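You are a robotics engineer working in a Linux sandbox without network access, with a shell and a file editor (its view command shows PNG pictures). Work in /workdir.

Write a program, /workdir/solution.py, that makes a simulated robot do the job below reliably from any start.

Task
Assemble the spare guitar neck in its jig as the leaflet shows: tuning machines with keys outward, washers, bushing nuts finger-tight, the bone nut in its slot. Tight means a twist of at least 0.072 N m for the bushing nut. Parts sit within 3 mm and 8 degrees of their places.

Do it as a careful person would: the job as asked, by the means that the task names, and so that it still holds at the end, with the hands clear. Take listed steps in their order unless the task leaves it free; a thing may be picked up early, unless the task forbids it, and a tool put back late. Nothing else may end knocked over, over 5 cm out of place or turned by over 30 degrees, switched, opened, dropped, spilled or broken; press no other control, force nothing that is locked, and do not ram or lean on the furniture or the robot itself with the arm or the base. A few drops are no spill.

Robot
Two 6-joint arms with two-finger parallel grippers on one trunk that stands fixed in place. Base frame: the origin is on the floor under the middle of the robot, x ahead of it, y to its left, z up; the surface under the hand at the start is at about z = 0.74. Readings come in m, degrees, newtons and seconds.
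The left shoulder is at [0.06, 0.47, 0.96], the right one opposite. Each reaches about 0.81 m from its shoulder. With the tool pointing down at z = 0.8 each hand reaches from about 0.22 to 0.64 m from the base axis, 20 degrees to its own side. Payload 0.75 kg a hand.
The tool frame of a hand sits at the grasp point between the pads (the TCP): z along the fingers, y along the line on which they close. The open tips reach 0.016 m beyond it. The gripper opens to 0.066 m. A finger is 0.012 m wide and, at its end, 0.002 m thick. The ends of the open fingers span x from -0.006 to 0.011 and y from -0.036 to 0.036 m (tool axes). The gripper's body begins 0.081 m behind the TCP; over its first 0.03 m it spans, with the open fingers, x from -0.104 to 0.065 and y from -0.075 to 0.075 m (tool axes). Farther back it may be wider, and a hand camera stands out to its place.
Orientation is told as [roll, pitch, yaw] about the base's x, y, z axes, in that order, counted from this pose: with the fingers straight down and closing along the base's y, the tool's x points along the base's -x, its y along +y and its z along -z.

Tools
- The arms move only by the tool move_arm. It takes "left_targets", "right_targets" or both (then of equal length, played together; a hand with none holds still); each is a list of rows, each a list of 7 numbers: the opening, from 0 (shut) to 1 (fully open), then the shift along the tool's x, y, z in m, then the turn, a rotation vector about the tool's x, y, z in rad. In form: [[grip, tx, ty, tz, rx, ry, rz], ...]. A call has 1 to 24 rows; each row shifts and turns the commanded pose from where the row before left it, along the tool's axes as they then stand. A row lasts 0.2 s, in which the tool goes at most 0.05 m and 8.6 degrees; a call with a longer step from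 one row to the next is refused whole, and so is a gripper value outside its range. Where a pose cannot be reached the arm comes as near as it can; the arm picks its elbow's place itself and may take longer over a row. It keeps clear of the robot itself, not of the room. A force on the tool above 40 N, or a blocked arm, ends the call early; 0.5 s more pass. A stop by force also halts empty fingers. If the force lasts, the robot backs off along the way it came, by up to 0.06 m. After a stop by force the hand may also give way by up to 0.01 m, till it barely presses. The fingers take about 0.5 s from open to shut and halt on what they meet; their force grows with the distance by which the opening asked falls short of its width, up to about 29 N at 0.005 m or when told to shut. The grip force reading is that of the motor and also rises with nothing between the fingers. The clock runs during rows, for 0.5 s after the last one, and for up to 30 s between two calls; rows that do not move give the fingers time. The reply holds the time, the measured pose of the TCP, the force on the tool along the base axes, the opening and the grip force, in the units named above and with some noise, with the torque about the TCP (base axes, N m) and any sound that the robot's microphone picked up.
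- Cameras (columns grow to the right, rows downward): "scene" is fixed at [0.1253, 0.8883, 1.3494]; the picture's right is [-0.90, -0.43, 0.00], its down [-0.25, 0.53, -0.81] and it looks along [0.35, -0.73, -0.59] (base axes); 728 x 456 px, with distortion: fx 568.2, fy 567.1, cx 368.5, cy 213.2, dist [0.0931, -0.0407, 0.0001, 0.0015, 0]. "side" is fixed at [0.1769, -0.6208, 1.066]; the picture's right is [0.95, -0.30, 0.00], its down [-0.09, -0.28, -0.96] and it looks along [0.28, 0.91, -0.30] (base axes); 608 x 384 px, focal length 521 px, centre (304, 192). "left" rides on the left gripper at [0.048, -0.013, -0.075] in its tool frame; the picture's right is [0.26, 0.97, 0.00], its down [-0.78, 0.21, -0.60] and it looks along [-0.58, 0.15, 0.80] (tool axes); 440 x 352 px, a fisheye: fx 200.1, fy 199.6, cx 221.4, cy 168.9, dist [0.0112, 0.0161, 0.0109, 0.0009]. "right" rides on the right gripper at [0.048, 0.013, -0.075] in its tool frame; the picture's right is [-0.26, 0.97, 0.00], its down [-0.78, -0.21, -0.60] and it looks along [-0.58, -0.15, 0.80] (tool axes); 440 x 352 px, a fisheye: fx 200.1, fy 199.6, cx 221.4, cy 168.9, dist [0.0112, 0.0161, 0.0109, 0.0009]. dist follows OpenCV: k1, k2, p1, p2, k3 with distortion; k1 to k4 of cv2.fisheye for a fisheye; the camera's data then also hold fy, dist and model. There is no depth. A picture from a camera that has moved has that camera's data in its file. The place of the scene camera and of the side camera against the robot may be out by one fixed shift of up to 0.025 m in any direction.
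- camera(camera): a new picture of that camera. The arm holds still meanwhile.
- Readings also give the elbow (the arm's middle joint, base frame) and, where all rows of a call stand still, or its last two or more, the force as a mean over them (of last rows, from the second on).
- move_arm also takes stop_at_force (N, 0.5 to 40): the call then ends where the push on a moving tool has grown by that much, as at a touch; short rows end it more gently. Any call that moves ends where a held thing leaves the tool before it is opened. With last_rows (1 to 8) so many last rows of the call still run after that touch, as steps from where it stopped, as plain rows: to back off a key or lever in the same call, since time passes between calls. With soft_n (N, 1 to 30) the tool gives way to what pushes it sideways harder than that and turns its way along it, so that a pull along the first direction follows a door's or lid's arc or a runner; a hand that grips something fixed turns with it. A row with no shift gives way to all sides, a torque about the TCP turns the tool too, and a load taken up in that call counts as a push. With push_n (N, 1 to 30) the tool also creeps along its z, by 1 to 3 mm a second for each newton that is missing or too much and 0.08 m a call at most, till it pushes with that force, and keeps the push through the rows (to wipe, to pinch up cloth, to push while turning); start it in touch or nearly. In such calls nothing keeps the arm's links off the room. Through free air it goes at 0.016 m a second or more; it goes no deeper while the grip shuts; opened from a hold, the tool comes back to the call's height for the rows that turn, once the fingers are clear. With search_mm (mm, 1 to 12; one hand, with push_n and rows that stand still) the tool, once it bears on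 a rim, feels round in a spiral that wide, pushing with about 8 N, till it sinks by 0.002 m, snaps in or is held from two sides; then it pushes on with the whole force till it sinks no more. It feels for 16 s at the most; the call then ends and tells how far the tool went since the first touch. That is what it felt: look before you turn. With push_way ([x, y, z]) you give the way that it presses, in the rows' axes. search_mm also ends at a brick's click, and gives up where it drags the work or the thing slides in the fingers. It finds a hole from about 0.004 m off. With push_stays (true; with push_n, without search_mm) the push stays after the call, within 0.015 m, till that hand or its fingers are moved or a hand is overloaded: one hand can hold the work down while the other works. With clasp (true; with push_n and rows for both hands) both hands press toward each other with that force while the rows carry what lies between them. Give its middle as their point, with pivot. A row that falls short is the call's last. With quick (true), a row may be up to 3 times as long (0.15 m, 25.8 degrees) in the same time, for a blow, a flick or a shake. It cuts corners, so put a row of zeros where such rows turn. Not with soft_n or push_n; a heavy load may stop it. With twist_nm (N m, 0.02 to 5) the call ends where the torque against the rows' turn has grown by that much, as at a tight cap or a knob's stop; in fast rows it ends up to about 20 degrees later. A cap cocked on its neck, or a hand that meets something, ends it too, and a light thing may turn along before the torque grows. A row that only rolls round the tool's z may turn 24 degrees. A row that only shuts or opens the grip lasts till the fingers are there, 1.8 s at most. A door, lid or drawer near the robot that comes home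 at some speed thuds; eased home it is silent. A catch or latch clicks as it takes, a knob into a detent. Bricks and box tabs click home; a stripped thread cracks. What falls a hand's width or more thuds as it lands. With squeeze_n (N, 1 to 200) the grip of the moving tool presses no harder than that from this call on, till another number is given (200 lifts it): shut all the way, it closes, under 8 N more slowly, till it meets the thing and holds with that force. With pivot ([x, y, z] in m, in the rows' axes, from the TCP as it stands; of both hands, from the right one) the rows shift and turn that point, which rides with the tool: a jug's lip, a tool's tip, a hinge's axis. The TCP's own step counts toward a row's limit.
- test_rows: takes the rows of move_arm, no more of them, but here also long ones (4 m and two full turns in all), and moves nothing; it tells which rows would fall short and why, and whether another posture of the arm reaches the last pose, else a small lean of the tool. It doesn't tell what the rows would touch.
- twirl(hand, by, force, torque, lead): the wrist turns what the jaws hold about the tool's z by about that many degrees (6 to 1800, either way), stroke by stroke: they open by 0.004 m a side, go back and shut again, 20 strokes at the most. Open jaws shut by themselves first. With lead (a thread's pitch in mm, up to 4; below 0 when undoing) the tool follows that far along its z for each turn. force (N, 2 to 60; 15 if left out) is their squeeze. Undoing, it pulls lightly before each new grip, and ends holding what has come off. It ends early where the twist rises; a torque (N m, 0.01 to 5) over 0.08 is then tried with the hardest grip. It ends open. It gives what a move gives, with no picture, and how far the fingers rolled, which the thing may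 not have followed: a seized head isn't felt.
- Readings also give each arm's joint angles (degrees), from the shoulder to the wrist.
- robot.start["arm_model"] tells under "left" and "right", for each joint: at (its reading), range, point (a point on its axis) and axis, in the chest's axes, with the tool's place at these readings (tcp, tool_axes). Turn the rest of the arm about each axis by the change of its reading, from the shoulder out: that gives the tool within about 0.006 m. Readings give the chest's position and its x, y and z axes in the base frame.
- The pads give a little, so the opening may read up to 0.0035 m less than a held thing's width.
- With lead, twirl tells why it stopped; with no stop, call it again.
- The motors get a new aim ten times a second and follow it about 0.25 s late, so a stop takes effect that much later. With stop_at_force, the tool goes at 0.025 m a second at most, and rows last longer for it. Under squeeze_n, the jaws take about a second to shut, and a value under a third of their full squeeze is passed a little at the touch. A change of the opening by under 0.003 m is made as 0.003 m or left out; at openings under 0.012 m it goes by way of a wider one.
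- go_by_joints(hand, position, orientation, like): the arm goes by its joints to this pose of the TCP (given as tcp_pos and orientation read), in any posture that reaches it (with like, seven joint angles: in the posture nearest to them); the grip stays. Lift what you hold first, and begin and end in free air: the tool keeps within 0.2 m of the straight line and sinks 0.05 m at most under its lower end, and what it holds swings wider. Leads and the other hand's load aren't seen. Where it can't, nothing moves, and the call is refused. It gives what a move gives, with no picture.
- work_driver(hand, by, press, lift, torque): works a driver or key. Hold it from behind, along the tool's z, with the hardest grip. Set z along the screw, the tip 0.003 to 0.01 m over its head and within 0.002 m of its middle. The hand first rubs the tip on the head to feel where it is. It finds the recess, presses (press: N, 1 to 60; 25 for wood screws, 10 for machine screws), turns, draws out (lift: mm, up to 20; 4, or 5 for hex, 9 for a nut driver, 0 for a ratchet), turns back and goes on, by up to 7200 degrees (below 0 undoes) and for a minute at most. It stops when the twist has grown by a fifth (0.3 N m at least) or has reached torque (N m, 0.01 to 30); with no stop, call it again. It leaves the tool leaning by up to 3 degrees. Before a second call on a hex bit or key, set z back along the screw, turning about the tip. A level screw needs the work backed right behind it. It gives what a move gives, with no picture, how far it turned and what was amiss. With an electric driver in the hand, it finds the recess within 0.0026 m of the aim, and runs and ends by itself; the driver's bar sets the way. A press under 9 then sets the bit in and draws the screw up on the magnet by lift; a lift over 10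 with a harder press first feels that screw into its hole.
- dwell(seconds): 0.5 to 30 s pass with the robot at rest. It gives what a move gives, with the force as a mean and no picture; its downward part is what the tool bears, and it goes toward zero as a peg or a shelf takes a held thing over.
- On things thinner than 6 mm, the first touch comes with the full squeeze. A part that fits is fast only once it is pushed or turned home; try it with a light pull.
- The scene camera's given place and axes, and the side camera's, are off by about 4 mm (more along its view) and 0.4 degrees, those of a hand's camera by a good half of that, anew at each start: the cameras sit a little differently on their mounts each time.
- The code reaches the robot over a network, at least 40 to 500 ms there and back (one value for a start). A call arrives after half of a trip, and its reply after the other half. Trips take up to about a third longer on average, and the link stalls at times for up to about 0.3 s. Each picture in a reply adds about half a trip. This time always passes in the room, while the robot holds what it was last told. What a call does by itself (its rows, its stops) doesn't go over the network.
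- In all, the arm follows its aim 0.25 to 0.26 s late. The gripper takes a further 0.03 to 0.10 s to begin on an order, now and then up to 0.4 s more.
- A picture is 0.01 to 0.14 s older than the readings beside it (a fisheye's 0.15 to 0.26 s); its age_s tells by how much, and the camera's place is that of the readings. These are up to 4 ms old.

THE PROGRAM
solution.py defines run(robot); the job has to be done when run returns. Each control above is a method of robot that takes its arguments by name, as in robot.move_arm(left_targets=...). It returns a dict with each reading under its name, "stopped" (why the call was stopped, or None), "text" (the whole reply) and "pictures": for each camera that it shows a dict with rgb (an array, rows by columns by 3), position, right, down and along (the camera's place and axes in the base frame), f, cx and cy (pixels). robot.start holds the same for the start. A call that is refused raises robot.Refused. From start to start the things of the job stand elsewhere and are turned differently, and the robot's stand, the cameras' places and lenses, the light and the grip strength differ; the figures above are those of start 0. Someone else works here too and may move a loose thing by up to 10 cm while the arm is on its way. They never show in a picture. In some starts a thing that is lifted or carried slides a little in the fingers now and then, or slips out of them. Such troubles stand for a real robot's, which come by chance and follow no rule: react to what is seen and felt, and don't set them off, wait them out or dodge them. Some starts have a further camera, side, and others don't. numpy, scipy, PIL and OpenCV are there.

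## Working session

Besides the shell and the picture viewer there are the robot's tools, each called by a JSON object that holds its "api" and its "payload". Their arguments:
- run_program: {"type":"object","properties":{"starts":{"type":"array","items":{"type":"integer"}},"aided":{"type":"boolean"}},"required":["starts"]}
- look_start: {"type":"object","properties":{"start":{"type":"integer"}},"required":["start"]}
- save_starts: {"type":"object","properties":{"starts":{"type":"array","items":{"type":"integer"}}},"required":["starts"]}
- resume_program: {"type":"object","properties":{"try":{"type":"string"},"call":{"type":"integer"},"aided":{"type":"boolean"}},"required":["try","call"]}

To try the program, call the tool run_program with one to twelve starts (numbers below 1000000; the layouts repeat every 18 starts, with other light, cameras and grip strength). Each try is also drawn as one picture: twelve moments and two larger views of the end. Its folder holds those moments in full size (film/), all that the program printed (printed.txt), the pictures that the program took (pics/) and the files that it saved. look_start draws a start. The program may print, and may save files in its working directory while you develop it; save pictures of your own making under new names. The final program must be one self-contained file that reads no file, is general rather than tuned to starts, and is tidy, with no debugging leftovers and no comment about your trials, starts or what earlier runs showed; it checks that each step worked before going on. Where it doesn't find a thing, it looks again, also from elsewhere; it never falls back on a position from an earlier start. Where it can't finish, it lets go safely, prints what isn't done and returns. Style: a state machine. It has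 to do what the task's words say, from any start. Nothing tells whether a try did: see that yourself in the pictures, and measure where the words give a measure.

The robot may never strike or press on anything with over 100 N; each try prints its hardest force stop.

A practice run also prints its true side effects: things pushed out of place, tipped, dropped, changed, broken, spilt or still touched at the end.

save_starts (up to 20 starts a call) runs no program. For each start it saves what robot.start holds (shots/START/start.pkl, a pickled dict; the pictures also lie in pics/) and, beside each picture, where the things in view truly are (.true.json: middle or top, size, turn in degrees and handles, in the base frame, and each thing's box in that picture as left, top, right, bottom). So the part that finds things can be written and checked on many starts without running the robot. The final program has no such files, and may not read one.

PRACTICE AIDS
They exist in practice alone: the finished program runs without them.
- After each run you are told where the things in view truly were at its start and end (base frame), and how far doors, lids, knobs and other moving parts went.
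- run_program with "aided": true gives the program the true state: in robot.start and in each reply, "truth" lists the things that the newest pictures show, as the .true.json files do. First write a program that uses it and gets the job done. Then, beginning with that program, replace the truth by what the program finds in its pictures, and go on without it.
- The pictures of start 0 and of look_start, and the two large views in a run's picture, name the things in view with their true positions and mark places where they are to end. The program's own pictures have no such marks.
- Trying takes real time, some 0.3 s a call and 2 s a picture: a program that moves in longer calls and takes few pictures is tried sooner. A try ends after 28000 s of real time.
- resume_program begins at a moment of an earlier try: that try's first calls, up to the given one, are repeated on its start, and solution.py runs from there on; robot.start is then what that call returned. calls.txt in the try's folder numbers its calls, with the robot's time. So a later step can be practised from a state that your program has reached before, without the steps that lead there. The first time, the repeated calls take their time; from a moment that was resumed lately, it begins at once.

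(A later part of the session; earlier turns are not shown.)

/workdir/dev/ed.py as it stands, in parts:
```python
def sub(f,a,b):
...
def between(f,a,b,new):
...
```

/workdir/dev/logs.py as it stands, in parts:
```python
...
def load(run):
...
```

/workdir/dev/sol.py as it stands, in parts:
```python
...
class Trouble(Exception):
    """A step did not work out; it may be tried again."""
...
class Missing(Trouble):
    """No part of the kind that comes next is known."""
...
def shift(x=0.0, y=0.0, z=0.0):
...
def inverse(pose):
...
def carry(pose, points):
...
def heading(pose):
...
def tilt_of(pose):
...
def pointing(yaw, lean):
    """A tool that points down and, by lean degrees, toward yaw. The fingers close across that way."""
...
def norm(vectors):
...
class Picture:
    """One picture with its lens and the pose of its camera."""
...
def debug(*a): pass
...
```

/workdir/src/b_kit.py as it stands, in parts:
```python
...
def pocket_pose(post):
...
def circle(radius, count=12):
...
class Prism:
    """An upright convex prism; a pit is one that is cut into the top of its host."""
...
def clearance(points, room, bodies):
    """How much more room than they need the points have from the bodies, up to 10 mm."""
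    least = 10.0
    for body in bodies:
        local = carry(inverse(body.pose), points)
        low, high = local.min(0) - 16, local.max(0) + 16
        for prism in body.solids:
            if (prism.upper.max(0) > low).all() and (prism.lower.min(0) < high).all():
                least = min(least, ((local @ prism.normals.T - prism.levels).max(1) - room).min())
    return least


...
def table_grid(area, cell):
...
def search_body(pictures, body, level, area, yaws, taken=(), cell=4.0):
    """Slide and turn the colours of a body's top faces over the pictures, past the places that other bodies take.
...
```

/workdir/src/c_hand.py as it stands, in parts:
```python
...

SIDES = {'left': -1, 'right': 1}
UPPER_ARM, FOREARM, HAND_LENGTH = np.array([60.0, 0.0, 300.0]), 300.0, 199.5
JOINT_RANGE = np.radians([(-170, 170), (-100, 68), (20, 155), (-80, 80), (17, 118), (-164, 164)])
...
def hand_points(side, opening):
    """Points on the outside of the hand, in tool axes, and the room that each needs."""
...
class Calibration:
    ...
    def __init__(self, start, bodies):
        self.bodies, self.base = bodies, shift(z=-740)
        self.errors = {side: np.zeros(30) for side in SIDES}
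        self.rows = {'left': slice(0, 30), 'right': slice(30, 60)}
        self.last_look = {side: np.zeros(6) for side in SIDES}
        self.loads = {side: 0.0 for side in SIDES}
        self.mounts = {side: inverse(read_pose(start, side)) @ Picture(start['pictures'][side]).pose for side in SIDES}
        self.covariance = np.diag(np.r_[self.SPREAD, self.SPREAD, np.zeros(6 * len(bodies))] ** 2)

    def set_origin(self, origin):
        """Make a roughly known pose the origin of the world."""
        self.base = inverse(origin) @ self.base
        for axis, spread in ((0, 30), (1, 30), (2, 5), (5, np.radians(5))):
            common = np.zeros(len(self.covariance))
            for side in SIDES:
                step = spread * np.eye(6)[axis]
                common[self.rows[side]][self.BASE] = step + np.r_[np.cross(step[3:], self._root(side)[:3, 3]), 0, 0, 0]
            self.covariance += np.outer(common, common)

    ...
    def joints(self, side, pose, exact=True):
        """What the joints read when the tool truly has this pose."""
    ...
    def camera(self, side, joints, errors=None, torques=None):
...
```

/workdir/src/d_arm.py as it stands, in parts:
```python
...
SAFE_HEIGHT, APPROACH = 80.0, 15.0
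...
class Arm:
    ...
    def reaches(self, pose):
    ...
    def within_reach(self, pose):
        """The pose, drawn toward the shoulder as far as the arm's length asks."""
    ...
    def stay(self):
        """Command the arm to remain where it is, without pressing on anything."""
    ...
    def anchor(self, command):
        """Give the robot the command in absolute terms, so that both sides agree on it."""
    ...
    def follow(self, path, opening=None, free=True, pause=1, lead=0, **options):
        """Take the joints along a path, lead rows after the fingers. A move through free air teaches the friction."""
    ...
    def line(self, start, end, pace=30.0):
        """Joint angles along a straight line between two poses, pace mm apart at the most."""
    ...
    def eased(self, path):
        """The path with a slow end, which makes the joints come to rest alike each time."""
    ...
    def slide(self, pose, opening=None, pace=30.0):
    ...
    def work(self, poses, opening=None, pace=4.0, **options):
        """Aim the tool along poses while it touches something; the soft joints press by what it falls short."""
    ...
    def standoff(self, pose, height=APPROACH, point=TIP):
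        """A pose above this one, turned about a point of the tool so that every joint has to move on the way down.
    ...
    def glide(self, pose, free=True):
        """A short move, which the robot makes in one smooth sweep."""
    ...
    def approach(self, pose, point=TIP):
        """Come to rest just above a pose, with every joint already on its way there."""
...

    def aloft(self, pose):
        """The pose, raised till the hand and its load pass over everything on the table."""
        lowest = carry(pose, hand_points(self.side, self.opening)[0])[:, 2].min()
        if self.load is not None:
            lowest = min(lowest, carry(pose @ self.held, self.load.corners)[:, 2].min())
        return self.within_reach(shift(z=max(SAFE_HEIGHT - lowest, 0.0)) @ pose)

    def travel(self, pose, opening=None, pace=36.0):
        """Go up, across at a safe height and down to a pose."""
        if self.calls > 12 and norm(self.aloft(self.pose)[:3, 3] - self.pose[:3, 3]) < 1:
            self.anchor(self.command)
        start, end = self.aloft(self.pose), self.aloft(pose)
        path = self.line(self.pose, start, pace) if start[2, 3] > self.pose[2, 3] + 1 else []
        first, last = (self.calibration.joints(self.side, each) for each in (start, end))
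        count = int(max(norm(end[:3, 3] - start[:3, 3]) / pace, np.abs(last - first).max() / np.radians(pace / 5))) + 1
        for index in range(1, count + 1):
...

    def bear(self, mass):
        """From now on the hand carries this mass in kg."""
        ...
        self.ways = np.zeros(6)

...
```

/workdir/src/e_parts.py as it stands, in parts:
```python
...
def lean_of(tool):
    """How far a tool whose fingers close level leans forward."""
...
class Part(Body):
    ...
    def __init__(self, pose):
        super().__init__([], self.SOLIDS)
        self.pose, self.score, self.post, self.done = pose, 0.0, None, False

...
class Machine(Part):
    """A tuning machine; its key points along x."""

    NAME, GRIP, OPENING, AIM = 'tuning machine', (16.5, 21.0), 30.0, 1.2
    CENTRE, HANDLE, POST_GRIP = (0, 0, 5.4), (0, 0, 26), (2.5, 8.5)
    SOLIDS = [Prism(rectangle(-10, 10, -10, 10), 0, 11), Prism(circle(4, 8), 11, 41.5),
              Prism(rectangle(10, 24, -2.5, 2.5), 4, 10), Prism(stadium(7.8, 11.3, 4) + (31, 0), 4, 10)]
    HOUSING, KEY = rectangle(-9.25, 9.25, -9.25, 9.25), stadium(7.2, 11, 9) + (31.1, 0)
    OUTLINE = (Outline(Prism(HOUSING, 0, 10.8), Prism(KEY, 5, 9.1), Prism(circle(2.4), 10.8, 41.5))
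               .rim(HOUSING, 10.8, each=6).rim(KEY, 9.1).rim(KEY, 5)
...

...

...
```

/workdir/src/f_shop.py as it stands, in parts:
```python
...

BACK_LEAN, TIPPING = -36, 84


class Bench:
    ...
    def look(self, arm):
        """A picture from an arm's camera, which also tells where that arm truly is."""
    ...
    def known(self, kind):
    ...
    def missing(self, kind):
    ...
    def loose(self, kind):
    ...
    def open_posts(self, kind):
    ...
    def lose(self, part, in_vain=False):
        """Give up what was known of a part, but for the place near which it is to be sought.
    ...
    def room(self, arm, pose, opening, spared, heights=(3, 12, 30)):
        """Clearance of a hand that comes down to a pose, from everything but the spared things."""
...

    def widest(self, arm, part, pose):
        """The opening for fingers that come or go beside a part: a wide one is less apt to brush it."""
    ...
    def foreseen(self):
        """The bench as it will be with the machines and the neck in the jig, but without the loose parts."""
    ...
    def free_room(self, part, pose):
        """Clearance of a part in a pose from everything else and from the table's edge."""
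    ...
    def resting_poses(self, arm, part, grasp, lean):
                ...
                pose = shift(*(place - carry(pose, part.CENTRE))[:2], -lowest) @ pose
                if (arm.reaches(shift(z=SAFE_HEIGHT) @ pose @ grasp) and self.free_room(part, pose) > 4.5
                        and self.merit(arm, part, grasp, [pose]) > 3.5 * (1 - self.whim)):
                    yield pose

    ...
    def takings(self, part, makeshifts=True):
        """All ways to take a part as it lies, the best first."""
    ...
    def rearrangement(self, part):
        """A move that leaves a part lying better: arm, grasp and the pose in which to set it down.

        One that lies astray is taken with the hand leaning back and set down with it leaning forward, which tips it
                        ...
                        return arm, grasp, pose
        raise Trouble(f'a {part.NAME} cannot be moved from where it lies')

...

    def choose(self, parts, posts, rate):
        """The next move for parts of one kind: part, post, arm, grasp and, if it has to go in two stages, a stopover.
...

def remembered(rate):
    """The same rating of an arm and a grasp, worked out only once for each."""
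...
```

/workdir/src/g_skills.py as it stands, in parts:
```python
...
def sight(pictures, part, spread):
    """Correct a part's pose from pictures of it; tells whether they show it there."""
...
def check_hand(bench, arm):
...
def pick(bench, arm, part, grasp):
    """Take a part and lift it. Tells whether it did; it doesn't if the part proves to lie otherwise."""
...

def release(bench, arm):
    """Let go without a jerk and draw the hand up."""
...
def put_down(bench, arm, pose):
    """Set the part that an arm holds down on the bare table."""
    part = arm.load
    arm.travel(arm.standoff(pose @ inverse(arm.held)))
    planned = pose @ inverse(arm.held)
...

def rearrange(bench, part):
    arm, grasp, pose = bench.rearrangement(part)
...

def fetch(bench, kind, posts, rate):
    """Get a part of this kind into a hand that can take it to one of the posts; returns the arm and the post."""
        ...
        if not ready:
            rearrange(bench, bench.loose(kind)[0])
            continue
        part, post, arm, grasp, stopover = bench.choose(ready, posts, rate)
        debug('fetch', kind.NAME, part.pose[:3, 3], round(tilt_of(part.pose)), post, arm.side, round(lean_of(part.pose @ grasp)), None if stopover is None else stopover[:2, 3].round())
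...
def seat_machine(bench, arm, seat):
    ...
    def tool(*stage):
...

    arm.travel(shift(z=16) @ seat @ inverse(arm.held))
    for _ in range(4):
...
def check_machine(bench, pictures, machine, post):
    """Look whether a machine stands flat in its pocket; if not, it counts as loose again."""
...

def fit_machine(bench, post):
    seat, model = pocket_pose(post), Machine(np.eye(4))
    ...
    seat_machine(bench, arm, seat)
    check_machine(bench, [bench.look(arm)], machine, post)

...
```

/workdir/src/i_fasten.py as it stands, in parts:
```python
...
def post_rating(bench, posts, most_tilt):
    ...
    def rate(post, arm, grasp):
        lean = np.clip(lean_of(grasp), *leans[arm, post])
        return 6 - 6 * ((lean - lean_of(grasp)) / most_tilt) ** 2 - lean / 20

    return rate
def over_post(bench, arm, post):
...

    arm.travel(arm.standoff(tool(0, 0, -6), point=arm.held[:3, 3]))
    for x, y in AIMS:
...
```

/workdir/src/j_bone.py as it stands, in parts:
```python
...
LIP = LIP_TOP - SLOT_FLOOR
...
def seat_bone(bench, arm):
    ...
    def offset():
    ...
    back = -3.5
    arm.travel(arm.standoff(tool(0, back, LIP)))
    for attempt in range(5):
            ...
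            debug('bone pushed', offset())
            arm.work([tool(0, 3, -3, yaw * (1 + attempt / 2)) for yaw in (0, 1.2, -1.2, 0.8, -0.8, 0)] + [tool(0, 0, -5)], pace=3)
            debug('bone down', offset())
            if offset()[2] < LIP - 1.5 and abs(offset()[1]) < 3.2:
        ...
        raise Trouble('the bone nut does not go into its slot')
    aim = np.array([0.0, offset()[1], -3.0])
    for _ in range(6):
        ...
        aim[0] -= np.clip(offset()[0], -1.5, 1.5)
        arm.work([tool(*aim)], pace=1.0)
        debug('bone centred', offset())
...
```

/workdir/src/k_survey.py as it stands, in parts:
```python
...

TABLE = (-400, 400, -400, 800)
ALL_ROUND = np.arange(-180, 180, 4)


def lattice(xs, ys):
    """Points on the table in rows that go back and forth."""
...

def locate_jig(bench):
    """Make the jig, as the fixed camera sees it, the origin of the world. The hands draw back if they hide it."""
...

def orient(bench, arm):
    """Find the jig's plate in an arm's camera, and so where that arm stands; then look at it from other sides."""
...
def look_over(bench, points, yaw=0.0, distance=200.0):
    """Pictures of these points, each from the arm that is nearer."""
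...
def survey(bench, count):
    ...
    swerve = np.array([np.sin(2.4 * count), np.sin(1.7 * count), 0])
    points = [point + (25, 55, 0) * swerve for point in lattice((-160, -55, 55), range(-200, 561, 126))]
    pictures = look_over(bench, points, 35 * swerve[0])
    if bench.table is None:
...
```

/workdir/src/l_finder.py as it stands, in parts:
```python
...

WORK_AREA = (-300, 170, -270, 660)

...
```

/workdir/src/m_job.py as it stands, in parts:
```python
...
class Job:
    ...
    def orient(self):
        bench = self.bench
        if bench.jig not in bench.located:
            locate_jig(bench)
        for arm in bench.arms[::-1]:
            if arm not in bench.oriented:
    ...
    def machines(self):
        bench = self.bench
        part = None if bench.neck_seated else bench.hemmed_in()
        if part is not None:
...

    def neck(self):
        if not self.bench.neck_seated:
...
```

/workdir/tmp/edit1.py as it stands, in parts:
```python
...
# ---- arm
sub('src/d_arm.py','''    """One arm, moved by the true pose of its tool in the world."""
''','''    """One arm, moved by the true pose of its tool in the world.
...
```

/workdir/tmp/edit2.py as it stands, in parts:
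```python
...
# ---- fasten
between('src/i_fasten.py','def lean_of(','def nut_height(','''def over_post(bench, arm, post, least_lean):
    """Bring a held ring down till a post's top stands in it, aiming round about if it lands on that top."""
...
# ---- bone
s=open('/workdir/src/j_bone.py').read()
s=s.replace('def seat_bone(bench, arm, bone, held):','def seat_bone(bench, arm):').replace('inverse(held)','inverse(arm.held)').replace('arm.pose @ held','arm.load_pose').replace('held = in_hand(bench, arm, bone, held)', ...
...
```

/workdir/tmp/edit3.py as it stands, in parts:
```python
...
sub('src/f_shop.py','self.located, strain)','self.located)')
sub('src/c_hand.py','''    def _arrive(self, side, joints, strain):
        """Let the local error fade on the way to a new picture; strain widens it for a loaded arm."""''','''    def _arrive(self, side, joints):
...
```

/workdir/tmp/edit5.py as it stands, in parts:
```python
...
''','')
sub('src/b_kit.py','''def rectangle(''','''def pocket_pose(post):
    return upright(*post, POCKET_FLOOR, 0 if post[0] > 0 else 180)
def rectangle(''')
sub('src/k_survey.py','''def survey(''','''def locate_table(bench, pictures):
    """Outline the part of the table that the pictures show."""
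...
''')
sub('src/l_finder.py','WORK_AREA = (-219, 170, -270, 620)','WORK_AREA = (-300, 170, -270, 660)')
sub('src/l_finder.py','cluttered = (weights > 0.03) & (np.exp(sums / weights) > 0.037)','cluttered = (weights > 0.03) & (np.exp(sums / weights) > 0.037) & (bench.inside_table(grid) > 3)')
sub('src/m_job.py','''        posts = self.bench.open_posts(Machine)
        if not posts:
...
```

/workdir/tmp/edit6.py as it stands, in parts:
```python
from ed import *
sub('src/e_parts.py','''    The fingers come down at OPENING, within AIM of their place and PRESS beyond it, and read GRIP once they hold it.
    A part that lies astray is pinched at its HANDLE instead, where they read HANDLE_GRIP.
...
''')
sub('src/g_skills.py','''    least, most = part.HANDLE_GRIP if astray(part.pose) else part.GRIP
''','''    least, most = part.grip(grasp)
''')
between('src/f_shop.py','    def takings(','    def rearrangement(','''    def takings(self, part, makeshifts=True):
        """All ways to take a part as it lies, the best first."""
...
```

```bash
cd /workdir; cat dev/ed.py dev/logs.py dev/mock.py dev/data.py; grep -h "height\|tighten" runs/051_start0/debug.txt | head -60
```

```text
def sub(f,a,b):
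    f='/workdir/'+f; s=open(f).read(); assert s.count(a)==1,(f,a,s.count(a)); open(f,'w').write(s.replace(a,b))
def between(f,a,b,new):
    f='/workdir/'+f; s=open(f).read(); i=s.index(a); j=s.index(b,i+1) if b else len(s); open(f,'w').write(s[:i]+new+s[j:])
import pickle,sys,numpy as np,cv2
sys.path.insert(0,'/workdir/dev')
from sol import *
from mont import mont
np.set_printoptions(precision=2,suppress=True,linewidth=200)
from pp import picmap
def load(run):
    log=pickle.load(open(f'/workdir/runs/{run}/log.pkl','rb')); m=None
    cams=[e for e in log if e['kind']=='camera']
    if cams and 'rgb' not in cams[0]['data']:
        import glob
        fs=sorted((f for f in glob.glob(f'/workdir/runs/{run}/pics/*.png') if not f.split('/')[-1].startswith('000')),key=lambda f:int(f.split('/')[-1].split('_')[0]))
        for e,f in zip([e for e in cams if 'file' not in e],fs): e['file']=f
    return log
def pic(e):
    d=e['data'] if 'rgb' in e['data'] else dict(e['data'],rgb=cv2.imread(e['file'])[...,::-1])
    p=Picture(d); p.pose=e['pose']
    if 'clear' in e: p.clear=np.unpackbits(e['clear'])[:p.clear.size].reshape(p.clear.shape)>0
    else: hide_fingers(p,e['tool'],e['opening'])
    p.e=e; p.tag=e['tag']; p.side=e['side']; p.n=e['n']; p.joints=e['joints']; p.opening=e['opening']; return p
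def pics(log,tag=None,lo=0,hi=1e9):
    return [pic(e) for e in log if e['kind']=='camera' and ('tool' in e or 'clear' in e) and lo<=e['n']<=hi and (tag is None or e['tag'].startswith(tag))]
def bgr(p): return np.ascontiguousarray(p.image[...,::-1].astype(np.uint8))
def crop(p,point,half=40,scale=6,marks=(),color=(0,0,255)):
    c=p.project(np.array(point,float)); M=np.array([[scale,0,scale*(half-c[0])],[0,scale,scale*(half-c[1])]])
    im=cv2.warpAffine(bgr(p),M,(int(2*half*scale),)*2,flags=cv2.INTER_CUBIC)
    for poly in marks:
        q=(p.project(np.array(poly,float))-c+half)*scale
        cv2.polylines(im,[np.rint(q*16).astype(np.int32)],False,color,1,cv2.LINE_AA,4)
    return im
def ortho(p,x0,x1,y0,y1,z,res=0.5):
    g=np.stack(np.meshgrid(np.arange(x0,x1,res),np.arange(y0,y1,res),[z],indexing='ij'),-1)[:,:,0]
    return np.clip(p.read(p.project(g))[...,::-1],0,255).astype(np.uint8).copy()
def true_world(log):
    """function that takes a truth entry to its pose in the world"""
    t=[t for t in log[0]['reply']['truth'] if t['name']=='guitar neck'][0]
    o=np.array(t['centre'])*1000-[115.9,240.25,35]; o[2]=740
    return lambda t: upright(*(np.array(t['centre'])*1000-o),t['yaw'])
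def patch(p,T,x0,x1,y0,y1,z,res=0.2):
    g=np.stack(np.meshgrid(np.arange(x0,x1,res),np.arange(y0,y1,res),[z],indexing='ij'),-1)[:,:,0]
    return np.clip(p.read(p.project(carry(T,g)))[...,::-1],0,255).astype(np.uint8).copy()
import sol as _sol
def state(path):
    class U(pickle.Unpickler):
        def persistent_load(s,p): return None
    return U(open('/workdir/runs/'+path,'rb')).load()[0]
def overlay(p,outline,pose,half=50,scale=4,centre=(0,0,0)):
    pts,ways,w=outline.seen_from(carry(inverse(pose),p.eye))
    return crop(p,carry(pose,centre),half,scale,[carry(pose,[a-.5*b,a+.5*b]) for a,b in zip(pts,ways)])
"""Kinematic mock: checks control flow and planning on the recorded surveys."""
from data import *
import sol,time,traceback,copy,multiprocessing as mp
cv2.setNumThreads(1)
class Refused(Exception): pass
class Fake:
    Refused=Refused
    def __init__(s,b,log):
        s.b=b; s.cmd={a.side:forward(a.side,a.joints) for a in b.arms}; s.w={k:66. for k in SIDES}; s.n=0; s.t=0; s.worst=[]
        for a in b.arms: a.command=s.cmd[a.side].copy(); a.robot=s; a.friction.terms*=0; a.friction.learn=lambda *a:None; a.load=None; a.held=np.eye(4); a.width=0
    def reply(s):
        r=dict(stopped=None); s.n+=1
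        for k,c in s.cmd.items():
            r[k+'_tcp_pos']=c[:3,3]/1000; r[k+'_orientation']=Rotation.from_matrix(c[:3,:3]@DOWN[:3,:3].T).as_euler('xyz',degrees=True); r[k+'_gripper_width']=s.w[k]/1000; r[k+'_joint angles']=[0]*7
        return r
    def move_arm(s,**kw):
        for a in s.b.arms:
            k=a.side
            for row in kw.get(k+'_targets',[]):
                assert norm(row[1:4])<.05 and norm(row[4:])<.15 and 0<=row[0]<=1,row
                s.cmd[k]=s.cmd[k]@nudge(np.eye(4),np.r_[1000*np.array(row[1:4]),row[4:]]); s.t+=.2
                j=backward(k,s.cmd[k]); over=np.degrees(np.maximum(JOINT_RANGE[:,0]-j,j-JOINT_RANGE[:,1]))
                if over.max()>4: s.worst.append((STATE[0],k,int(over.argmax()),round(over.max())))
                if row[0]>0: s.w[k]=66*row[0]
                elif a.load is None:
                    tip=carry(a.pose,TIP); p=min(s.b.parts,key=lambda p:norm(p.centre-tip))
                    s.w[k]=44 if norm(p.centre-tip)>25 else 10.4 if isinstance(p,Nut) else np.mean(p.grip(inverse(p.pose)@a.pose))
        s.t+=.8
        return s.reply()
    def go_by_joints(s,hand,position,orientation,like):
        s.cmd[hand]=read_pose({hand+'_tcp_pos':position,hand+'_orientation':orientation},hand); s.t+=1; return s.reply()
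STATE=['']
def job(r):
    r,seed=(r.split(':')+[''])[:2]
    b0,P,T=dataset(r); f=f'tmp/mock_{r}.pkl'; b=b0
    b.located=list(b.bodies); b.lost=[]; b.phantoms=[]; b.oriented=list(b.arms); b.random=np.random.default_rng(0); b.whim=0
    for body in b.bodies: body.corners=np.concatenate([np.r_[p.lower,p.upper] for p in body.solids])
    out=[]; sol.debug=lambda *a: out.append(' '.join(str(np.round(x) if isinstance(x,np.ndarray) else x) for x in a)) if a[0] in('fetch','TROUBLE') else None
    locate_table(b,P)
    if os.path.exists(f): b.parts=pickle.load(open(f,'rb'))
    else: find_parts(b,P,False); pickle.dump(b.parts,open(f,'wb'))
    if seed:
        R=np.random.default_rng(int(seed)); b.parts=[p for p in b.parts if isinstance(p,(Washer,Bone))]; r+='_'+seed
        while b.missing(Machine):
            p=Machine(upright(R.uniform(-195,-50),R.uniform(-130,605),0,R.uniform(0,360)))
            if b.free_room(p,p.pose)>-1 and clearance(carry(p.pose,p.corners),12,b.parts)>0: b.parts.append(p)
        while b.missing(Nut):
            pose=upright(R.uniform(-207,91),R.uniform(-204,416),0,R.uniform(0,60)); pose[2,3]=surface(pose[:3,3],[b.board])
            p=Nut(pose@Nut.POSTURES[int(R.random()<.15)][0])
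            if b.free_room(p,shift(z=2.1)@p.pose)>-0.5 and clearance(carry(p.pose,p.corners),8,b.parts)>0: b.parts.append(p)
    line=r[4:]+' found '+str([len(b.known(k)) for k in KINDS])+' inverted %d'%sum(astray(p.pose) for p in b.parts)
    for i in range(b.missing(Nut)): b.parts.append(Nut(upright(88,130+60*i,0)))
    for i in range(b.missing(Washer)): b.parts.append(Washer(upright(-100,-200+30*i,0)))
    b.robot=Fake(b,None)
    class Pic: fits={b.neck:(100,100)}
    Bench.look=lambda s,arm:Pic
    sol.fit_outline=lambda pictures,outline,pose,*a,**k:(pose,1.2); sol.recognise=lambda *a:[]; sol.shaded_right=lambda *a:True
    sol.nut_height=lambda *a:NUT_HOME; real=sol.twist_nut
    def tw(arm,poses,flats,stepwise): return real(arm,poses,flats,False)[0],True
    sol.twist_nut=tw
    sol.survey=lambda *a:None; sol.search_near=lambda *a:None
    def ms(j): STATE[0]=j.state and j.state.__name__
    sol.milestone=ms
    j=Job.__new__(Job); j.bench=b; j.state=j.machines; j.surveys,j.troubles,j.fewest_left=1,0,np.inf; j.PATIENCE=1; t0=time.time()
    sol.print=lambda *a:None
    try: j.run()
    except Exception: out.append('TROUBLE '+traceback.format_exc(limit=-3))
    sol.twist_nut=real
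    open(f'tmp/mock_{r}.txt','w').write('\n'.join(out)+'\n')
    w={}
    for e in b.robot.worst: w[e[:3]]=max(w.get(e[:3],0),e[3])
    print(line,'left',len(j.left_to_do()),'picks',sum(o[0]=='f' for o in out),'cpu',round(time.time()-t0),'t',round(b.robot.t),w,[o for o in out if o[0]=='T'][:1],[(p.NAME[:2],*p.pose[:2,3].round().tolist(),round(heading(p.pose)),round(tilt_of(p.pose))) for p in b.parts if not p.done][:4] if len(j.left_to_do()) else '',flush=True)
if __name__=='__main__':
    with mp.Pool(2,maxtasksperchild=1) as p: p.map(job,sys.argv[1:] or RUNS,1)
from logs import *
import glob,os
RUNS=[os.path.basename(d) for d in sorted(glob.glob('/workdir/runs/048_*')+glob.glob('/workdir/runs/049_*'))]
def truths(log):
    W=true_world(log); out={}
    for e in log:
        for t in e.get('reply',{}).get('truth') or []: out[(t['name'],tuple(t['centre']))]=dict(t,pose=W(t))
    return list(out.values())
def dataset(run):
    log=load(run); b=state(run+'/'+os.path.basename(glob.glob(f'/workdir/runs/{run}/state_*')[0]))
    b.neck_seated=False
    P=[p for p in pics(log) if p.e['opening']>40]
    for p in P: p.joints,p.opening=p.e['joints'],p.e['opening']
    return b,P,truths(log)
412 neck heights [ 2.7 11.2]
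463 neck heights [1.6 6.4]
488 neck heights [-0.6  1.8]
693 height -0.9 -7 95
693 tighten (23.0, 40.0) left 22
711 height -1.6 -11 94
725 height -2.3 0 86
739 height -3.0 3 74
753 height -3.8 11 78
767 height -5.9 -27 72
797 height -6.4 -8 63
812 height -5.7 -8 73
840 height -1.4 -18 89
840 tighten (23.0, -40.0) right 12
858 height -2.3 -2 111
872 height -2.5 0 103
886 height -3.8 -2 90
900 height -4.3 4 93
914 height -4.7 -3 86
928 height -5.5 8 70
940 height -5.7 -22 75
989 height -0.8 -16 91
989 tighten (-23.0, 40.0) left 12
1009 height -1.6 -4 94
1023 height -2.2 5 89
1037 height -3.6 -7 74
1051 height -5.9 0 67
1065 height -5.2 -14 72
1095 height -5.8 -10 83
1111 height -5.9 -9 75
1169 height -1.4 -10 86
1169 tighten (-23.0, 0.0) right 10
1187 height -1.6 -4 119
1201 height -2.2 0 83
1215 height -3.4 -1 72
1229 height -3.9 -1 70
1243 height -4.0 11 61
1261 height -4.7 20 65
1270 height -5.2 12 92
1299 height -1.2 -11 71
1299 tighten (-23.0, -40.0) right 2
1317 height -0.9 -9 106
1331 height -1.9 1 125
1345 height -2.5 5 132
1359 height -3.5 -6 86
1373 height -3.8 -6 66
1387 height -4.4 -8 57
1403 height -4.1 -21 85
```

```bash
cd /workdir; grep -h "bone" runs/052_start3/debug.txt runs/052_start8/debug.txt | head -50; grep -h " seat \| machine (" runs/052_start*/debug.txt | head -90; nproc; free -g
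```

```text
66 found bone nut [-135.4  -78.    15.3] 0 112
935 fetch bone nut [-135.4  -78.    15.3] 0 None left 24 None
937 sight bone nut [-0.1  0.2  0.1  0.  -0.   0.2] 1.15
939 sight bone nut [0.4 0.3 0.2 0.  0.  0.3] 1.07
960 bone landed [ 0.1 -4.4  4.1]
961 bone pushed [-1.   0.6  3.3]
962 bone down [2.6 0.3 0.6]
963 bone centred [0.4 0.7 0.8]
970 sight bone nut [ 0.3 -0.1  0.1 -0.9 -0.7 -0.5] 1.37
970 bone [ 0.1 -0.1  0.1] 1.1 -0.5
67 found bone nut [-135.2  -77.7   15.3] 0 114
1110 fetch bone nut [-135.2  -77.7   15.3] 0 None right 12 None
1112 sight bone nut [ 0.4 -0.5  0.   0.   0.   0.1] 1.22
1114 sight bone nut [ 0.2 -0.   0.2 -0.   0.  -0.3] 1.28
1135 bone landed [ 0.9 -3.7  4.3]
1136 bone pushed [2.3 0.1 0.9]
1137 bone down [ 5.  -0.3  0.6]
1138 bone centred [1.4 0.1 0.6]
1139 bone centred [-1.4  0.   0.8]
1140 bone centred [-2.4 -0.   0.9]
1141 bone centred [-1.8  0.   0.8]
1142 bone centred [-1.1  0.   0.8]
1143 bone centred [ 2.6 -0.1  0.8]
1149 sight bone nut [-0.   0.7 -0.2  3.  -0.9  0.5] 1.24
1149 bone [ 2.9  0.7 -0.2] 3.1 0.6
1149 TROUBLE bone Trouble('the bone nut is not down in its slot')
1151 fetch bone nut [ 3.  98.6 49.1] 3 None right 15 None
1153 sight bone nut [ 0.1 -0.4  0.5 -0.  -0.  -0.5] 1.48
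1155 sight bone nut [ 0.1 -0.2 -0.   0.   0.   0.2] 1.2
1174 bone landed [ 1.  -3.9  4.2]
1175 bone pushed [2.7 0.4 0.6]
1176 bone down [3.8 0.4 0.3]
1177 bone centred [3.3 0.3 0.5]
1178 bone centred [1.4 0.2 0.7]
1179 bone centred [-0.6  0.5  0.4]
1185 sight bone nut [-1.   0.5  0.3  4.1 -0.9 -0.3] 1.38
1185 bone [-1.8  0.5  0.3] 4.2 -0.3
89 seat [-0.1 -0.1  0.8] 0.1 0.1
93 machine (23.0, 40.0) [-0.6 -0.2 -0.1] 1.9 0.5
138 seat [-0.2  0.2  0.7] 0.0 -0.3
142 machine (23.0, 0.0) [-0.6  0.1 -0.6] 3.9 -0.5
236 seat [-1.8 -0.   0. ] 0.2 -0.3
246 seat [-2.   0.6  0.6] 0.2 -0.1
256 seat [-2.   1.   0.7] 0.1 -0.1
266 seat [-2.2  1.2  0.2] 0.2 -0.1
302 seat [-1.5  0.8  0.1] 0.1 -0.0
312 seat [-1.4  1.1  0.6] 0.2 0.2
322 seat [3.1 0.8 2.5] 1.0 -0.1
332 seat [2.4 0.9 2.3] 0.9 0.1
369 seat [-0.8  0.2 -0.3] 0.4 -0.3
373 machine (23.0, -40.0) [-0.2  0.1 -0.1] 1.1 -0.3
396 seat [-5.8  0.1  2.3] 1.0 0.2
406 seat [-1.   0.1 -0.6] 0.2 -0.0
410 machine (-23.0, 40.0) [ 0.6  0.6 -0.6] 3.5 -0.2
432 seat [-1.6  0.3 -1.2] 0.1 -0.0
442 seat [-1.5  0.4 -1.1] 0.5 -0.0
446 machine (-23.0, 0.0) [ 0.1  0.6 -0.4] 2.8 -0.3
159 seat [ 1.1 -0.1  1. ] 0.4 0.0
163 machine (23.0, 40.0) [-0.2 -0.  -0.3] 6.0 -0.3
197 seat [ -5.  -15.7   9.2] 1.6 -1.4
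208 seat [ -4.6 -16.   10.1] 1.9 -1.4
219 seat [ -5.2 -15.3   9.9] 1.8 -1.2
230 seat [ -6.1 -15.8   9.8] 1.7 -1.5
278 seat [ -5.  -14.8  10.7] 1.6 -1.3
289 seat [ -1.  -13.7  13.4] 2.3 -1.2
300 seat [ -4.8 -14.6  10.8] 1.8 -1.1
311 seat [ -5.  -14.7  10.4] 1.9 -1.0
381 seat [ -6.2 -14.9  10.3] 1.6 -1.1
392 seat [13.  -3.7 19.2] 2.7 0.3
403 seat [10.9 -6.2 17.6] 3.2 -0.0
414 seat [ -8.5 -15.7   8.6] 1.4 -1.5
116 seat [-0.5  0.  -0.8] 0.1 0.1
120 machine (23.0, 40.0) [-0.2 -0.5 -0.5] 0.6 -0.7
161 seat [-0.7  0.2  0.3] 0.3 0.0
165 machine (23.0, 0.0) [-1.1  0.4 -0.5] 1.0 -1.6
208 seat [-1.3  0.2 -0.3] 0.2 -0.2
212 machine (23.0, -40.0) [-0.7  0.7 -0.8] 1.2 -0.2
255 seat [-0.5 -0.3 -1.6] 0.1 0.3
259 machine (-23.0, 40.0) [-0.6  0.7 -0.1] 1.8 -2.2
307 seat [-3.6 -0.4  2.5] 0.5 0.1
317 seat [-4.4 -0.8  3.7] 1.2 -0.5
327 seat [-3.6 -0.6  2.8] 1.3 -0.1
337 seat [-4.1 -0.5  3.8] 1.4 -0.2
389 seat [-4.6 -0.5  3.2] 1.0 -0.3
399 seat [-3.5 -0.2  2.2] 1.1 -0.1
409 seat [-3.7 -0.4  2.9] 1.2 -0.5
419 seat [-4.  -0.4  4.3] 1.2 -0.4
466 seat [-4.1 -0.4  2.8] 1.1 -0.2
476 seat [-4.8 -0.4  3.7] 1.3 -0.3
486 seat [-4.4 -2.   5.6] 1.7 -0.1
496 seat [-4.3 -0.2  3.9] 1.2 -0.5
87 seat [ 0.3 -0.5  2.8] 0.2 -0.2
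97 seat [ 0.6 -0.2  3.1] 0.4 0.2
107 seat [-0.3  0.   1.4] 0.2 0.1
111 machine (23.0, 40.0) [-0.5 -0.1 -0.7] 0.9 0.1
161 seat [-1.9  0.4  0.6] 0.1 -0.3
171 seat [-1.9  0.6  0.7] 0.2 -0.0
181 seat [-1.9  0.7  0.7] 0.1 0.1
191 seat [-1.9  1.   0.8] 0.1 -0.2
227 seat [-2.6  1.   0.8] 0.2 -0.2
237 seat [-1.   1.2  2.4] 0.6 0.1
247 seat [-0.9  1.1  0.4] 0.4 0.1
251 machine (23.0, 0.0) [-0.4  0.6  0.3] 3.4 -1.0
295 seat [-0.5  0.2 -0.2] 0.2 -0.1
299 machine (23.0, -40.0) [-0.7 -0.1 -0.5] 2.2 -0.3
321 seat [-0.4  0.2 -0.7] 0.2 -0.1
325 machine (-23.0, 40.0) [-0.5 -0.4  0.1] 2.5 -1.4
347 seat [-1.3 -0.2 -1.2] 0.3 0.1
351 machine (-23.0, 0.0) [ 0.  -0.  -0.3] 2.0 0.1
395 seat [-0.4 -0.7 -0.8] 0.2 -0.1
399 machine (-23.0, -40.0) [-0.1  0.2 -0.1] 1.1 -1.7
408 machine (23.0, 40.0) [-0.4 -0.  -0.5] 0.6 0.7
408 machine (23.0, 0.0) [-0.5  0.1 -0.5] 0.8 0.4
408 machine (-23.0, 40.0) [-0.4  0.2 -0.5] 1.2 -1.6
408 machine (-23.0, -40.0) [-0.3  0.4 -0.4] 1.1 -1.6
408 machine (23.0, -40.0) [-0.1 -0.3 -0.5] 3.2 -0.3
408 machine (-23.0, 0.0) [-0.1  0.1 -0.1] 1.1 -0.9
87 seat [-0.2  0.5  1.1] 0.2 -0.0
91 machine (23.0, 40.0) [-0.8  0.2 -0.1] 2.8 0.7
141 seat [-2.2 -0.   0.3] 0.3 -0.2
151 seat [-2.4  0.2 -0.3] 0.2 -0.0
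161 seat [-2.5  0.8  0.2] 0.1 0.0
171 seat [-2.3  0.7  0.2] 0.1 -0.0
204 seat [-0.4 -0.2 -0.1] 0.4 -0.2
208 machine (23.0, 0.0) [-0.4  0.1 -0.4] 1.1 0.4
254 seat [-0.4  0.4 -0.9] 0.1 0.0
258 machine (23.0, -40.0) [-0.9  0.6 -0.9] 1.8 -0.8
2
               total        used        free      shared  buff/cache   available
Mem:               3           0           3           0           0           3
Swap:              0           0           0
```

```bash
cd /workdir; cat > tmp/e1.py <<'EOF'
from ed import *
# A: jig location
sub('src/c_hand.py','''        """Make a roughly known pose the origin of the world."""
        self.base = inverse(origin) @ self.base
''','''        """Make a pose that is roughly known in the base frame the origin of the world."""
        self.base = inverse(origin)
''')
sub('src/c_hand.py','self.bodies, self.base = bodies, shift(z=-740)','self.bodies, self.base = bodies, shift(z=-TABLE_HEIGHT)')
sub('src/c_hand.py',"SIDES = {'left': -1, 'right': 1}\n","SIDES, TABLE_HEIGHT = {'left': -1, 'right': 1}, 740.0\n")
between('src/k_survey.py','def locate_jig','def orient','''def locate_jig(bench, count):
    """Make the jig, as all cameras together see it, the origin of the world; each time with the hands elsewhere."""
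    views = bench.robot.start['pictures']
    for arm in bench.arms:
        arm.anchor(arm.command)
        if count:
            aside = -SIDES[arm.side] * (240 + 100 * np.sin(2.4 * count))
            arm.travel(bench.calibration.base @ shift(320, aside, 1050) @ pointing(0, 15))
    if count:
        views = {name: bench.robot.camera(camera=name)['pictures'][name] for name in views}
    pictures = [Picture(view) for view in views.values()]
    for picture in pictures:
        picture.pose = shift(z=-TABLE_HEIGHT) @ picture.pose
    score, pose = search_body(pictures, bench.jig, 0.0, (100, 900, -500, 700), ALL_ROUND)
    debug('jig', round(100 * score), pose[:2, 3], heading(pose))
    if score < 0.42:
        raise Trouble('the jig is not in sight')
    bench.calibration.set_origin(shift(z=TABLE_HEIGHT) @ pose)
    bench.located = [bench.jig]


''')
sub('src/m_job.py','''        if bench.jig not in bench.located:
            locate_jig(bench)
''','''        if not bench.oriented:
            locate_jig(bench, self.troubles)
''')
# E: travel
between('src/d_arm.py','    def travel(','    def bear(','''    def sweep(self, start, end, pace):
        """Poses through which the tool passes when each joint turns evenly from one pose to another."""
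        first, last = (self.calibration.joints(self.side, pose) for pose in (start, end))
        count = int(max(norm(end[:3, 3] - start[:3, 3]) / pace, np.abs(last - first).max() / np.radians(pace / 5))) + 1
        return [self.calibration.tool(self.side, joints) for joints in np.linspace(first, last, count + 1)]

    def pass_through(self, poses, heights, goal, opening, pace):
        """Go straight up or down to the first height, over these poses at their heights, and straight on to a goal."""
        if self.calls > 12 and abs(heights[0] - self.pose[2, 3]) < 1:
            self.anchor(self.command)
        poses = [self.within_reach(shift(z=height - pose[2, 3]) @ pose) for pose, height in zip(poses, heights)]
        path = self.line(self.pose, poses[0], pace) if abs(heights[0] - self.pose[2, 3]) > 1 else []
        path += [self.calibration.joints(self.side, pose) for pose in poses[1:]]
        if abs(heights[-1] - goal[2, 3]) > 1:
            path += self.line(poses[-1], goal, 0.6 * pace)
        self.follow(self.eased(path), opening)

    def travel(self, goal, opening=None, pace=36.0):
        """Go up, across at a safe height and down to a pose."""
        start, end = self.aloft(self.pose), self.aloft(goal)
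        poses = self.sweep(start, end, pace)
        heights = np.maximum([self.aloft(pose)[2, 3] for pose in poses], np.linspace(start[2, 3], end[2, 3], len(poses)))
        self.pass_through(poses, heights, goal, opening, pace)

''')
between('src/d_arm.py','    def aloft(','    def sweep(','''    def bulk(self, pose):
        """Points on the outside of the hand and its load."""
        points = hand_points(self.side, round(self.opening))[0]
        return carry(pose, points if self.load is None else np.r_[points, carry(self.held, self.load.corners)])

    def aloft(self, pose):
        """The pose, raised till the hand and its load pass over everything on the table."""
        return self.within_reach(shift(z=max(SAFE_HEIGHT - self.bulk(pose)[:, 2].min(), 0.0)) @ pose)

''')
sub('src/f_shop.py','''    def widest(self''','''    def relief(self, spared, cell=3.0):
        """A function that tells the height of what stands near points; a part that is not found may stand anywhere."""
        def cells(points):
            return np.clip((points[:, :2] - TABLE[::2]) / cell, 0, np.subtract(heights.shape[::-1], 1)).astype(np.int32)

        unknown = Machine if self.missing(Machine) else Nut
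        heights = np.full(table_grid(TABLE, cell).shape[1::-1], unknown.HEIGHT, np.float32)
        solids = [carry(thing.pose, np.r_[prism.lower, prism.upper])
                  for thing in self.bodies + self.parts if thing is not spared for prism in thing.solids]
        for corners in sorted(solids, key=lambda corners: corners[:, 2].max()):
            cv2.fillConvexPoly(heights, cv2.convexHull(cells(corners)), float(max(corners[:, 2].max(), unknown.HEIGHT)))
        heights = cv2.dilate(heights, np.ones((9, 9)))
        return lambda points: heights.T[tuple(cells(points).T)]

    def widest(self''')
sub('src/k_survey.py','TABLE = (-400, 400, -400, 800)\n','')
sub('src/f_shop.py','BACK_LEAN, TIPPING = -36, 84\n','TABLE = (-400, 400, -400, 800)\nBACK_LEAN, TIPPING, BERTH = -36, 84, 12.0\n')
sub('src/e_parts.py',"    NAME, GRIP, OPENING, AIM = 'tuning machine', (16.5, 21.0), 30.0, 1.2\n","    NAME, GRIP, OPENING, AIM, HEIGHT = 'tuning machine', (16.5, 21.0), 30.0, 1.2, 41.5\n")
sub('src/e_parts.py','Prism(circle(4, 8), 11, 41.5),','Prism(circle(4, 8), 11, HEIGHT),')
sub('src/e_parts.py','Prism(circle(2.4), 10.8, 41.5))','Prism(circle(2.4), 10.8, HEIGHT))')
sub('src/g_skills.py','''def release(bench, arm):''','''def convey(bench, arm, goal, pace=16.0):
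    """Carry a part gently to a pose, no higher than what stands in the way asks, so that a fall does little harm."""
    relief, poses = bench.relief(arm.load), arm.sweep(arm.pose, goal, pace)
    heights = np.array([pose[2, 3] + (relief(arm.bulk(pose)) + 9 - arm.bulk(pose)[:, 2]).max() for pose in poses])
    heights[[0, -1]] = np.maximum(heights[[0, -1]], [arm.pose[2, 3], goal[2, 3]])
    apart = np.abs(np.subtract.outer(range(len(poses)), range(len(poses))))
    arm.pass_through(poses, (heights - 0.6 * pace * np.maximum(apart - 1, 0)).max(1), goal, None, pace)


def release(bench, arm):''')
sub('src/g_skills.py','    arm.travel(arm.standoff(pose @ inverse(arm.held)))','    convey(bench, arm, arm.standoff(pose @ inverse(arm.held)))')
sub('src/i_fasten.py','    arm.travel(arm.standoff(tool(0, 0, -6), point=arm.held[:3, 3]))','    convey(bench, arm, arm.standoff(tool(0, 0, -6), point=arm.held[:3, 3]))')
sub('src/j_bone.py','    arm.travel(arm.standoff(tool(0, back, LIP)))','    convey(bench, arm, arm.standoff(tool(0, back, LIP)))')
# B: seating
between('src/g_skills.py','    arm.travel(shift(z=16) @ seat','def fit_machine','''    convey(bench, arm, shift(z=16) @ seat @ inverse(arm.held))
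    for inset in (3, 5, 4, 6):
        check_hand(bench, arm)
        if bench.room(arm, tool(0, 0, 0), round(arm.opening), [arm.load]) < -2:
            raise Trouble('a tuning machine has swivelled in the hand')
        arm.approach(tool(7, inset, 0))
        arm.glide(tool(7, inset, 0), free=False)
        arm.work([tool(7, -3.5, -1), tool(4, -3.5, -2), tool(0, -3.5, -5), tool(0, 0, -6)], pace=3)
        off = inverse(seat) @ arm.load_pose
        debug('seat', off[:3, 3], round(tilt_of(off), 1), round(heading(off), 1))
        if norm(off[:2, 3]) < 3.2 and off[2, 3] < 1.5:
            arm.stay()
            arm.load.pose = seat
            return release(bench, arm)
        arm.work([shift(z=8) @ arm.pose])
        arm.slide(shift(z=16) @ seat @ inverse(arm.held))
    raise Trouble('a tuning machine does not go into its pocket')


def stands_in_pocket(pictures, machine):
    """Look whether a machine stands flat in its pocket; if it doesn't, it keeps the pose in which it is seen."""
    seat = machine.pose = pocket_pose(machine.post)
    seen = sight(pictures, machine, (0.8, 0.8, 0.8, 3, 3, 2))
    off = inverse(seat) @ machine.pose
    debug('machine', machine.post, off[:3, 3], round(tilt_of(off), 1), round(heading(off), 1))
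    machine.done = seen and off[2, 3] < 1.6 and norm(carry(off, (0, 0, 35))[:2]) < 3.2
    machine.pose = seat if machine.done else machine.pose
    return machine.done


def check_machines(bench):
    """Look from several sides whether the machines in the jig stand flat; any other counts as loose again."""
    pictures = look_over(bench, [np.array([x, y, 20.0]) for x in (-25, 25) for y in (-25, 25)], distance=170)
    amiss = [machine for machine in bench.known(Machine) if machine.post and not stands_in_pocket(pictures, machine)]
    for machine in amiss:
        machine.post = None
        if machine.score < 0.7 * machine.SURE:
            bench.lose(machine)
    if amiss:
        raise Trouble('a tuning machine does not stand flat in its pocket')


''')
between('src/g_skills.py','    check_machine(bench, [bench.look(arm)], machine, post)',None,'''    machine.post = post
    if not stands_in_pocket([bench.look(arm)], machine):
        check_machines(bench)
''')
# C: blockers
between('src/f_shop.py','        raise Trouble(f\'a {part.NAME} cannot be moved','    def choose(','''        return None

    def in_the_way(self):
        """Loose parts that crowd an empty pocket, and those that can hardly be taken once the machines and the neck are in."""
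        later, seats = self.foreseen(), [Machine(pocket_pose(post)) for post in self.open_posts(Machine)[:1]]
        for part in self.parts:
            if part.post is None and any(gap(part, seat) < BERTH for seat in seats):
                yield part
        for part in self.loose(Nut) + self.loose(Washer):
            then = max((way[0] for way in later.takings(part, False)), default=0)
            if then < 3 and max((way[0] for way in self.takings(part)), default=0) > then + 0.5:
                yield part

''')
sub('src/f_shop.py','''def remembered(rate):''','''def gap(first, second):
    """About how far two things lie apart, up to 30 mm."""
    return 20 + min(clearance(carry(one.pose, one.corners), 20, [other]) for one, other in ((first, second), (second, first)))


def remembered(rate):''')
sub('src/b_kit.py','''        low, high = local.min(0) - 16, local.max(0) + 16
''','''        low, high = local.min(0) - least - np.max(room), local.max(0) + least + np.max(room)
''')
sub('src/f_shop.py','''                if (arm.reaches(shift(z=SAFE_HEIGHT) @ pose @ grasp) and self.free_room(part, pose) > 4.5
''','''                if (arm.reaches(shift(z=SAFE_HEIGHT) @ pose @ grasp) and self.free_room(part, pose) > 4.5
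                        and all(gap(type(part)(pose), seat) > BERTH + 6 for seat in later.parts)
''')
sub('src/f_shop.py','''        """A move that leaves a part lying better: arm, grasp and the pose in which to set it down.
''','''        """A move that leaves a part lying better, if there is one: arm, grasp and the pose in which to set it down.
''')
between('src/g_skills.py','def rearrange(','def fetch(','''def rearrange(bench, parts):
    """Move the first of these parts that can be moved to where it lies better; tells whether there was one."""
    for part in parts:
        move = bench.rearrangement(part) if part.moves < 6 else None
        if move is not None:
            arm, grasp, pose = move
            debug('fetch', 'aside', part.NAME, part.pose[:3, 3], round(tilt_of(part.pose)), arm.side, round(lean_of(part.pose @ grasp)), pose[:2, 3].round(), round(lean_of(pose @ grasp)))
            part.moves += 1
            if pick(bench, arm, part, grasp):
                put_down(bench, arm, pose)
            return True
    return False


''')
sub('src/g_skills.py','''            rearrange(bench, bench.loose(kind)[0])
            continue
''','''            if rearrange(bench, bench.loose(kind)):
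                continue
            break
''')
sub('src/e_parts.py','self.pose, self.score, self.post, self.done = pose, 0.0, None, False','self.pose, self.score, self.post, self.done, self.moves = pose, 0.0, None, False, 0')
between('src/m_job.py','        part = None if bench.neck_seated','    def neck(','''        if bench.missing(Machine):
            raise Missing('a tuning machine is not in sight')
        if not bench.neck_seated and rearrange(bench, bench.in_the_way()):
            return self.machines
        if not bench.open_posts(Machine):
            return self.neck
        fit_machine(bench, bench.open_posts(Machine)[0])
        return self.machines

''')
# D
sub('src/l_finder.py','WORK_AREA = (-300, 170, -270, 660)','WORK_AREA = (-300, 230, -270, 660)')
sub('src/k_survey.py','''    points = [point + (25, 55, 0) * swerve for point in lattice((-160, -55, 55), range(-200, 561, 126))]
''','''    columns = (-160, -55, 55, 160)[:3 + min(count, 1)]
    points = [point + (25, 55, 0) * swerve for point in lattice(columns, range(-200, 561, 126))]
''')
# G
between('src/i_fasten.py','AIMS = ','STROKE','''AIMS = [(-0.8, 0.6), (-0.8, 1.3), (-1.6, 0.8), (-0.6, 0), (0.3, 0.8), (-1.8, -0.4), (-0.6, -1), (-0.6, 2.2), (-2.6, 1.4),
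        (1.2, 1.6), (0.8, -0.8), (-2.8, 0), (1.8, 0.4), (-0.8, -2)]
''')
sub('src/i_fasten.py','- lean / 20\n','- (lean / 20) ** 2\n')
# H
between('src/j_bone.py','            arm.work([tool(0, 3, -3,',"            debug('bone down'",'''            wiggle = [tool(-1.5, 3, -3, yaw * (1 + attempt / 2)) for yaw in (0, 1.2, -1.2, 0.8, -0.8, 0)]
            arm.work(wiggle + [tool(-1.5, 0, -5)], pace=3)
''')
between('src/j_bone.py','    aim = np.array','        arm.work([tool(*aim)]','''    aim = np.array([-1.5, offset()[1], -1.0])
    for _ in range(8):
        if abs(offset()[0]) < 0.8:
            break
        aim[0] -= 0.7 * np.clip(offset()[0], -1.5, 1.5)
''')
EOF
dev/py tmp/e1.py && python3 build.py lib && (time dev/py dev/mock.py 048_start11 048_start3) 2>&1 | tail; cat tmp/mock_048_start3.txt | head -40
```

```text
start3 found [6, 1, 6, 6] inverted 0 left 16 picks 6 cpu 17 t 264 {} ['TROUBLE Traceback (most recent call last):\n  File "/workdir/dev/sol.py", line 2488, in run\n    self.state = self.state()\n                 ~~~~~~~~~~^^\n  File "/workdir/dev/sol.py", line 2533, in machines\n    if not bench.neck_seated and rearrange(bench, bench.in_the_way()):\n                                 ~~~~~~~~~^^^^^^^^^^^^^^^^^^^^^^^^^^^\n  File "/workdir/dev/sol.py", line 1777, in rearrange\n    move = bench.rearrangement(part) if part.moves < 6 else None\n                                        ^^^^^^^^^^\nAttributeError: \'Nut\' object has no attribute \'moves\'\n'] [('tu', -74.0, 63.0, -88, 0), ('tu', -104.0, 264.0, -60, 0), ('wa', -114.0, -4.0, 0, 0), ('wa', -114.0, 105.0, 0, 0)]
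start11 found [6, 1, 6, 6] inverted 2 left 3 picks 19 cpu 54 t 994 {} ['TROUBLE Traceback (most recent call last):\n  File "/workdir/dev/sol.py", line 2104, in start_nut\n    arm, post = fetch(bench, Nut, posts, post_rating(bench, posts, 1))\n                ~~~~~^^^^^^^^^^^^^^^^^^^^^^^^^^^^^^^^^^^^^^^^^^^^^^^^^\n  File "/workdir/dev/sol.py", line 1795, in fetch\n    if rearrange(bench, bench.loose(kind)):\n       ~~~~~~~~~^^^^^^^^^^^^^^^^^^^^^^^^^^\n  File "/workdir/dev/sol.py", line 1777, in rearrange\n    move = bench.rearrangement(part) if part.moves < 6 else None\n                                        ^^^^^^^^^^\nAttributeError: \'Nut\' object has no attribute \'moves\'\n'] [('bo', -135.0, -78.0, 0, 0), ('bu', -107.0, 201.0, 0, 180), ('bu', -190.0, 198.0, 40, 180)]

real	1m0.725s
user	1m18.644s
sys	0m1.086s
fetch tuning machine [-160.  196.   -0.] 0 (23.0, 40.0) left -28 None
fetch tuning machine [-142.  562.   -0.] 0 (23.0, 0.0) left 0 [-66.  92.]
fetch tuning machine [-66.  92.   0.] 0 (23.0, 0.0) right -28 None
fetch tuning machine [-85. 423.  -0.] 0 (23.0, -40.0) left -24 [-66. -28.]
fetch tuning machine [-66. -28.   0.] 0 (23.0, -40.0) right 12 None
fetch tuning machine [-107.  354.    0.] 0 (-23.0, 40.0) left -16 None
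TROUBLE Traceback (most recent call last):
  File "/workdir/dev/sol.py", line 2488, in run
    self.state = self.state()
                 ~~~~~~~~~~^^
  File "/workdir/dev/sol.py", line 2533, in machines
    if not bench.neck_seated and rearrange(bench, bench.in_the_way()):
                                 ~~~~~~~~~^^^^^^^^^^^^^^^^^^^^^^^^^^^
  File "/workdir/dev/sol.py", line 1777, in rearrange
    move = bench.rearrangement(part) if part.moves < 6 else None
                                        ^^^^^^^^^^
AttributeError: 'Nut' object has no attribute 'moves'
```

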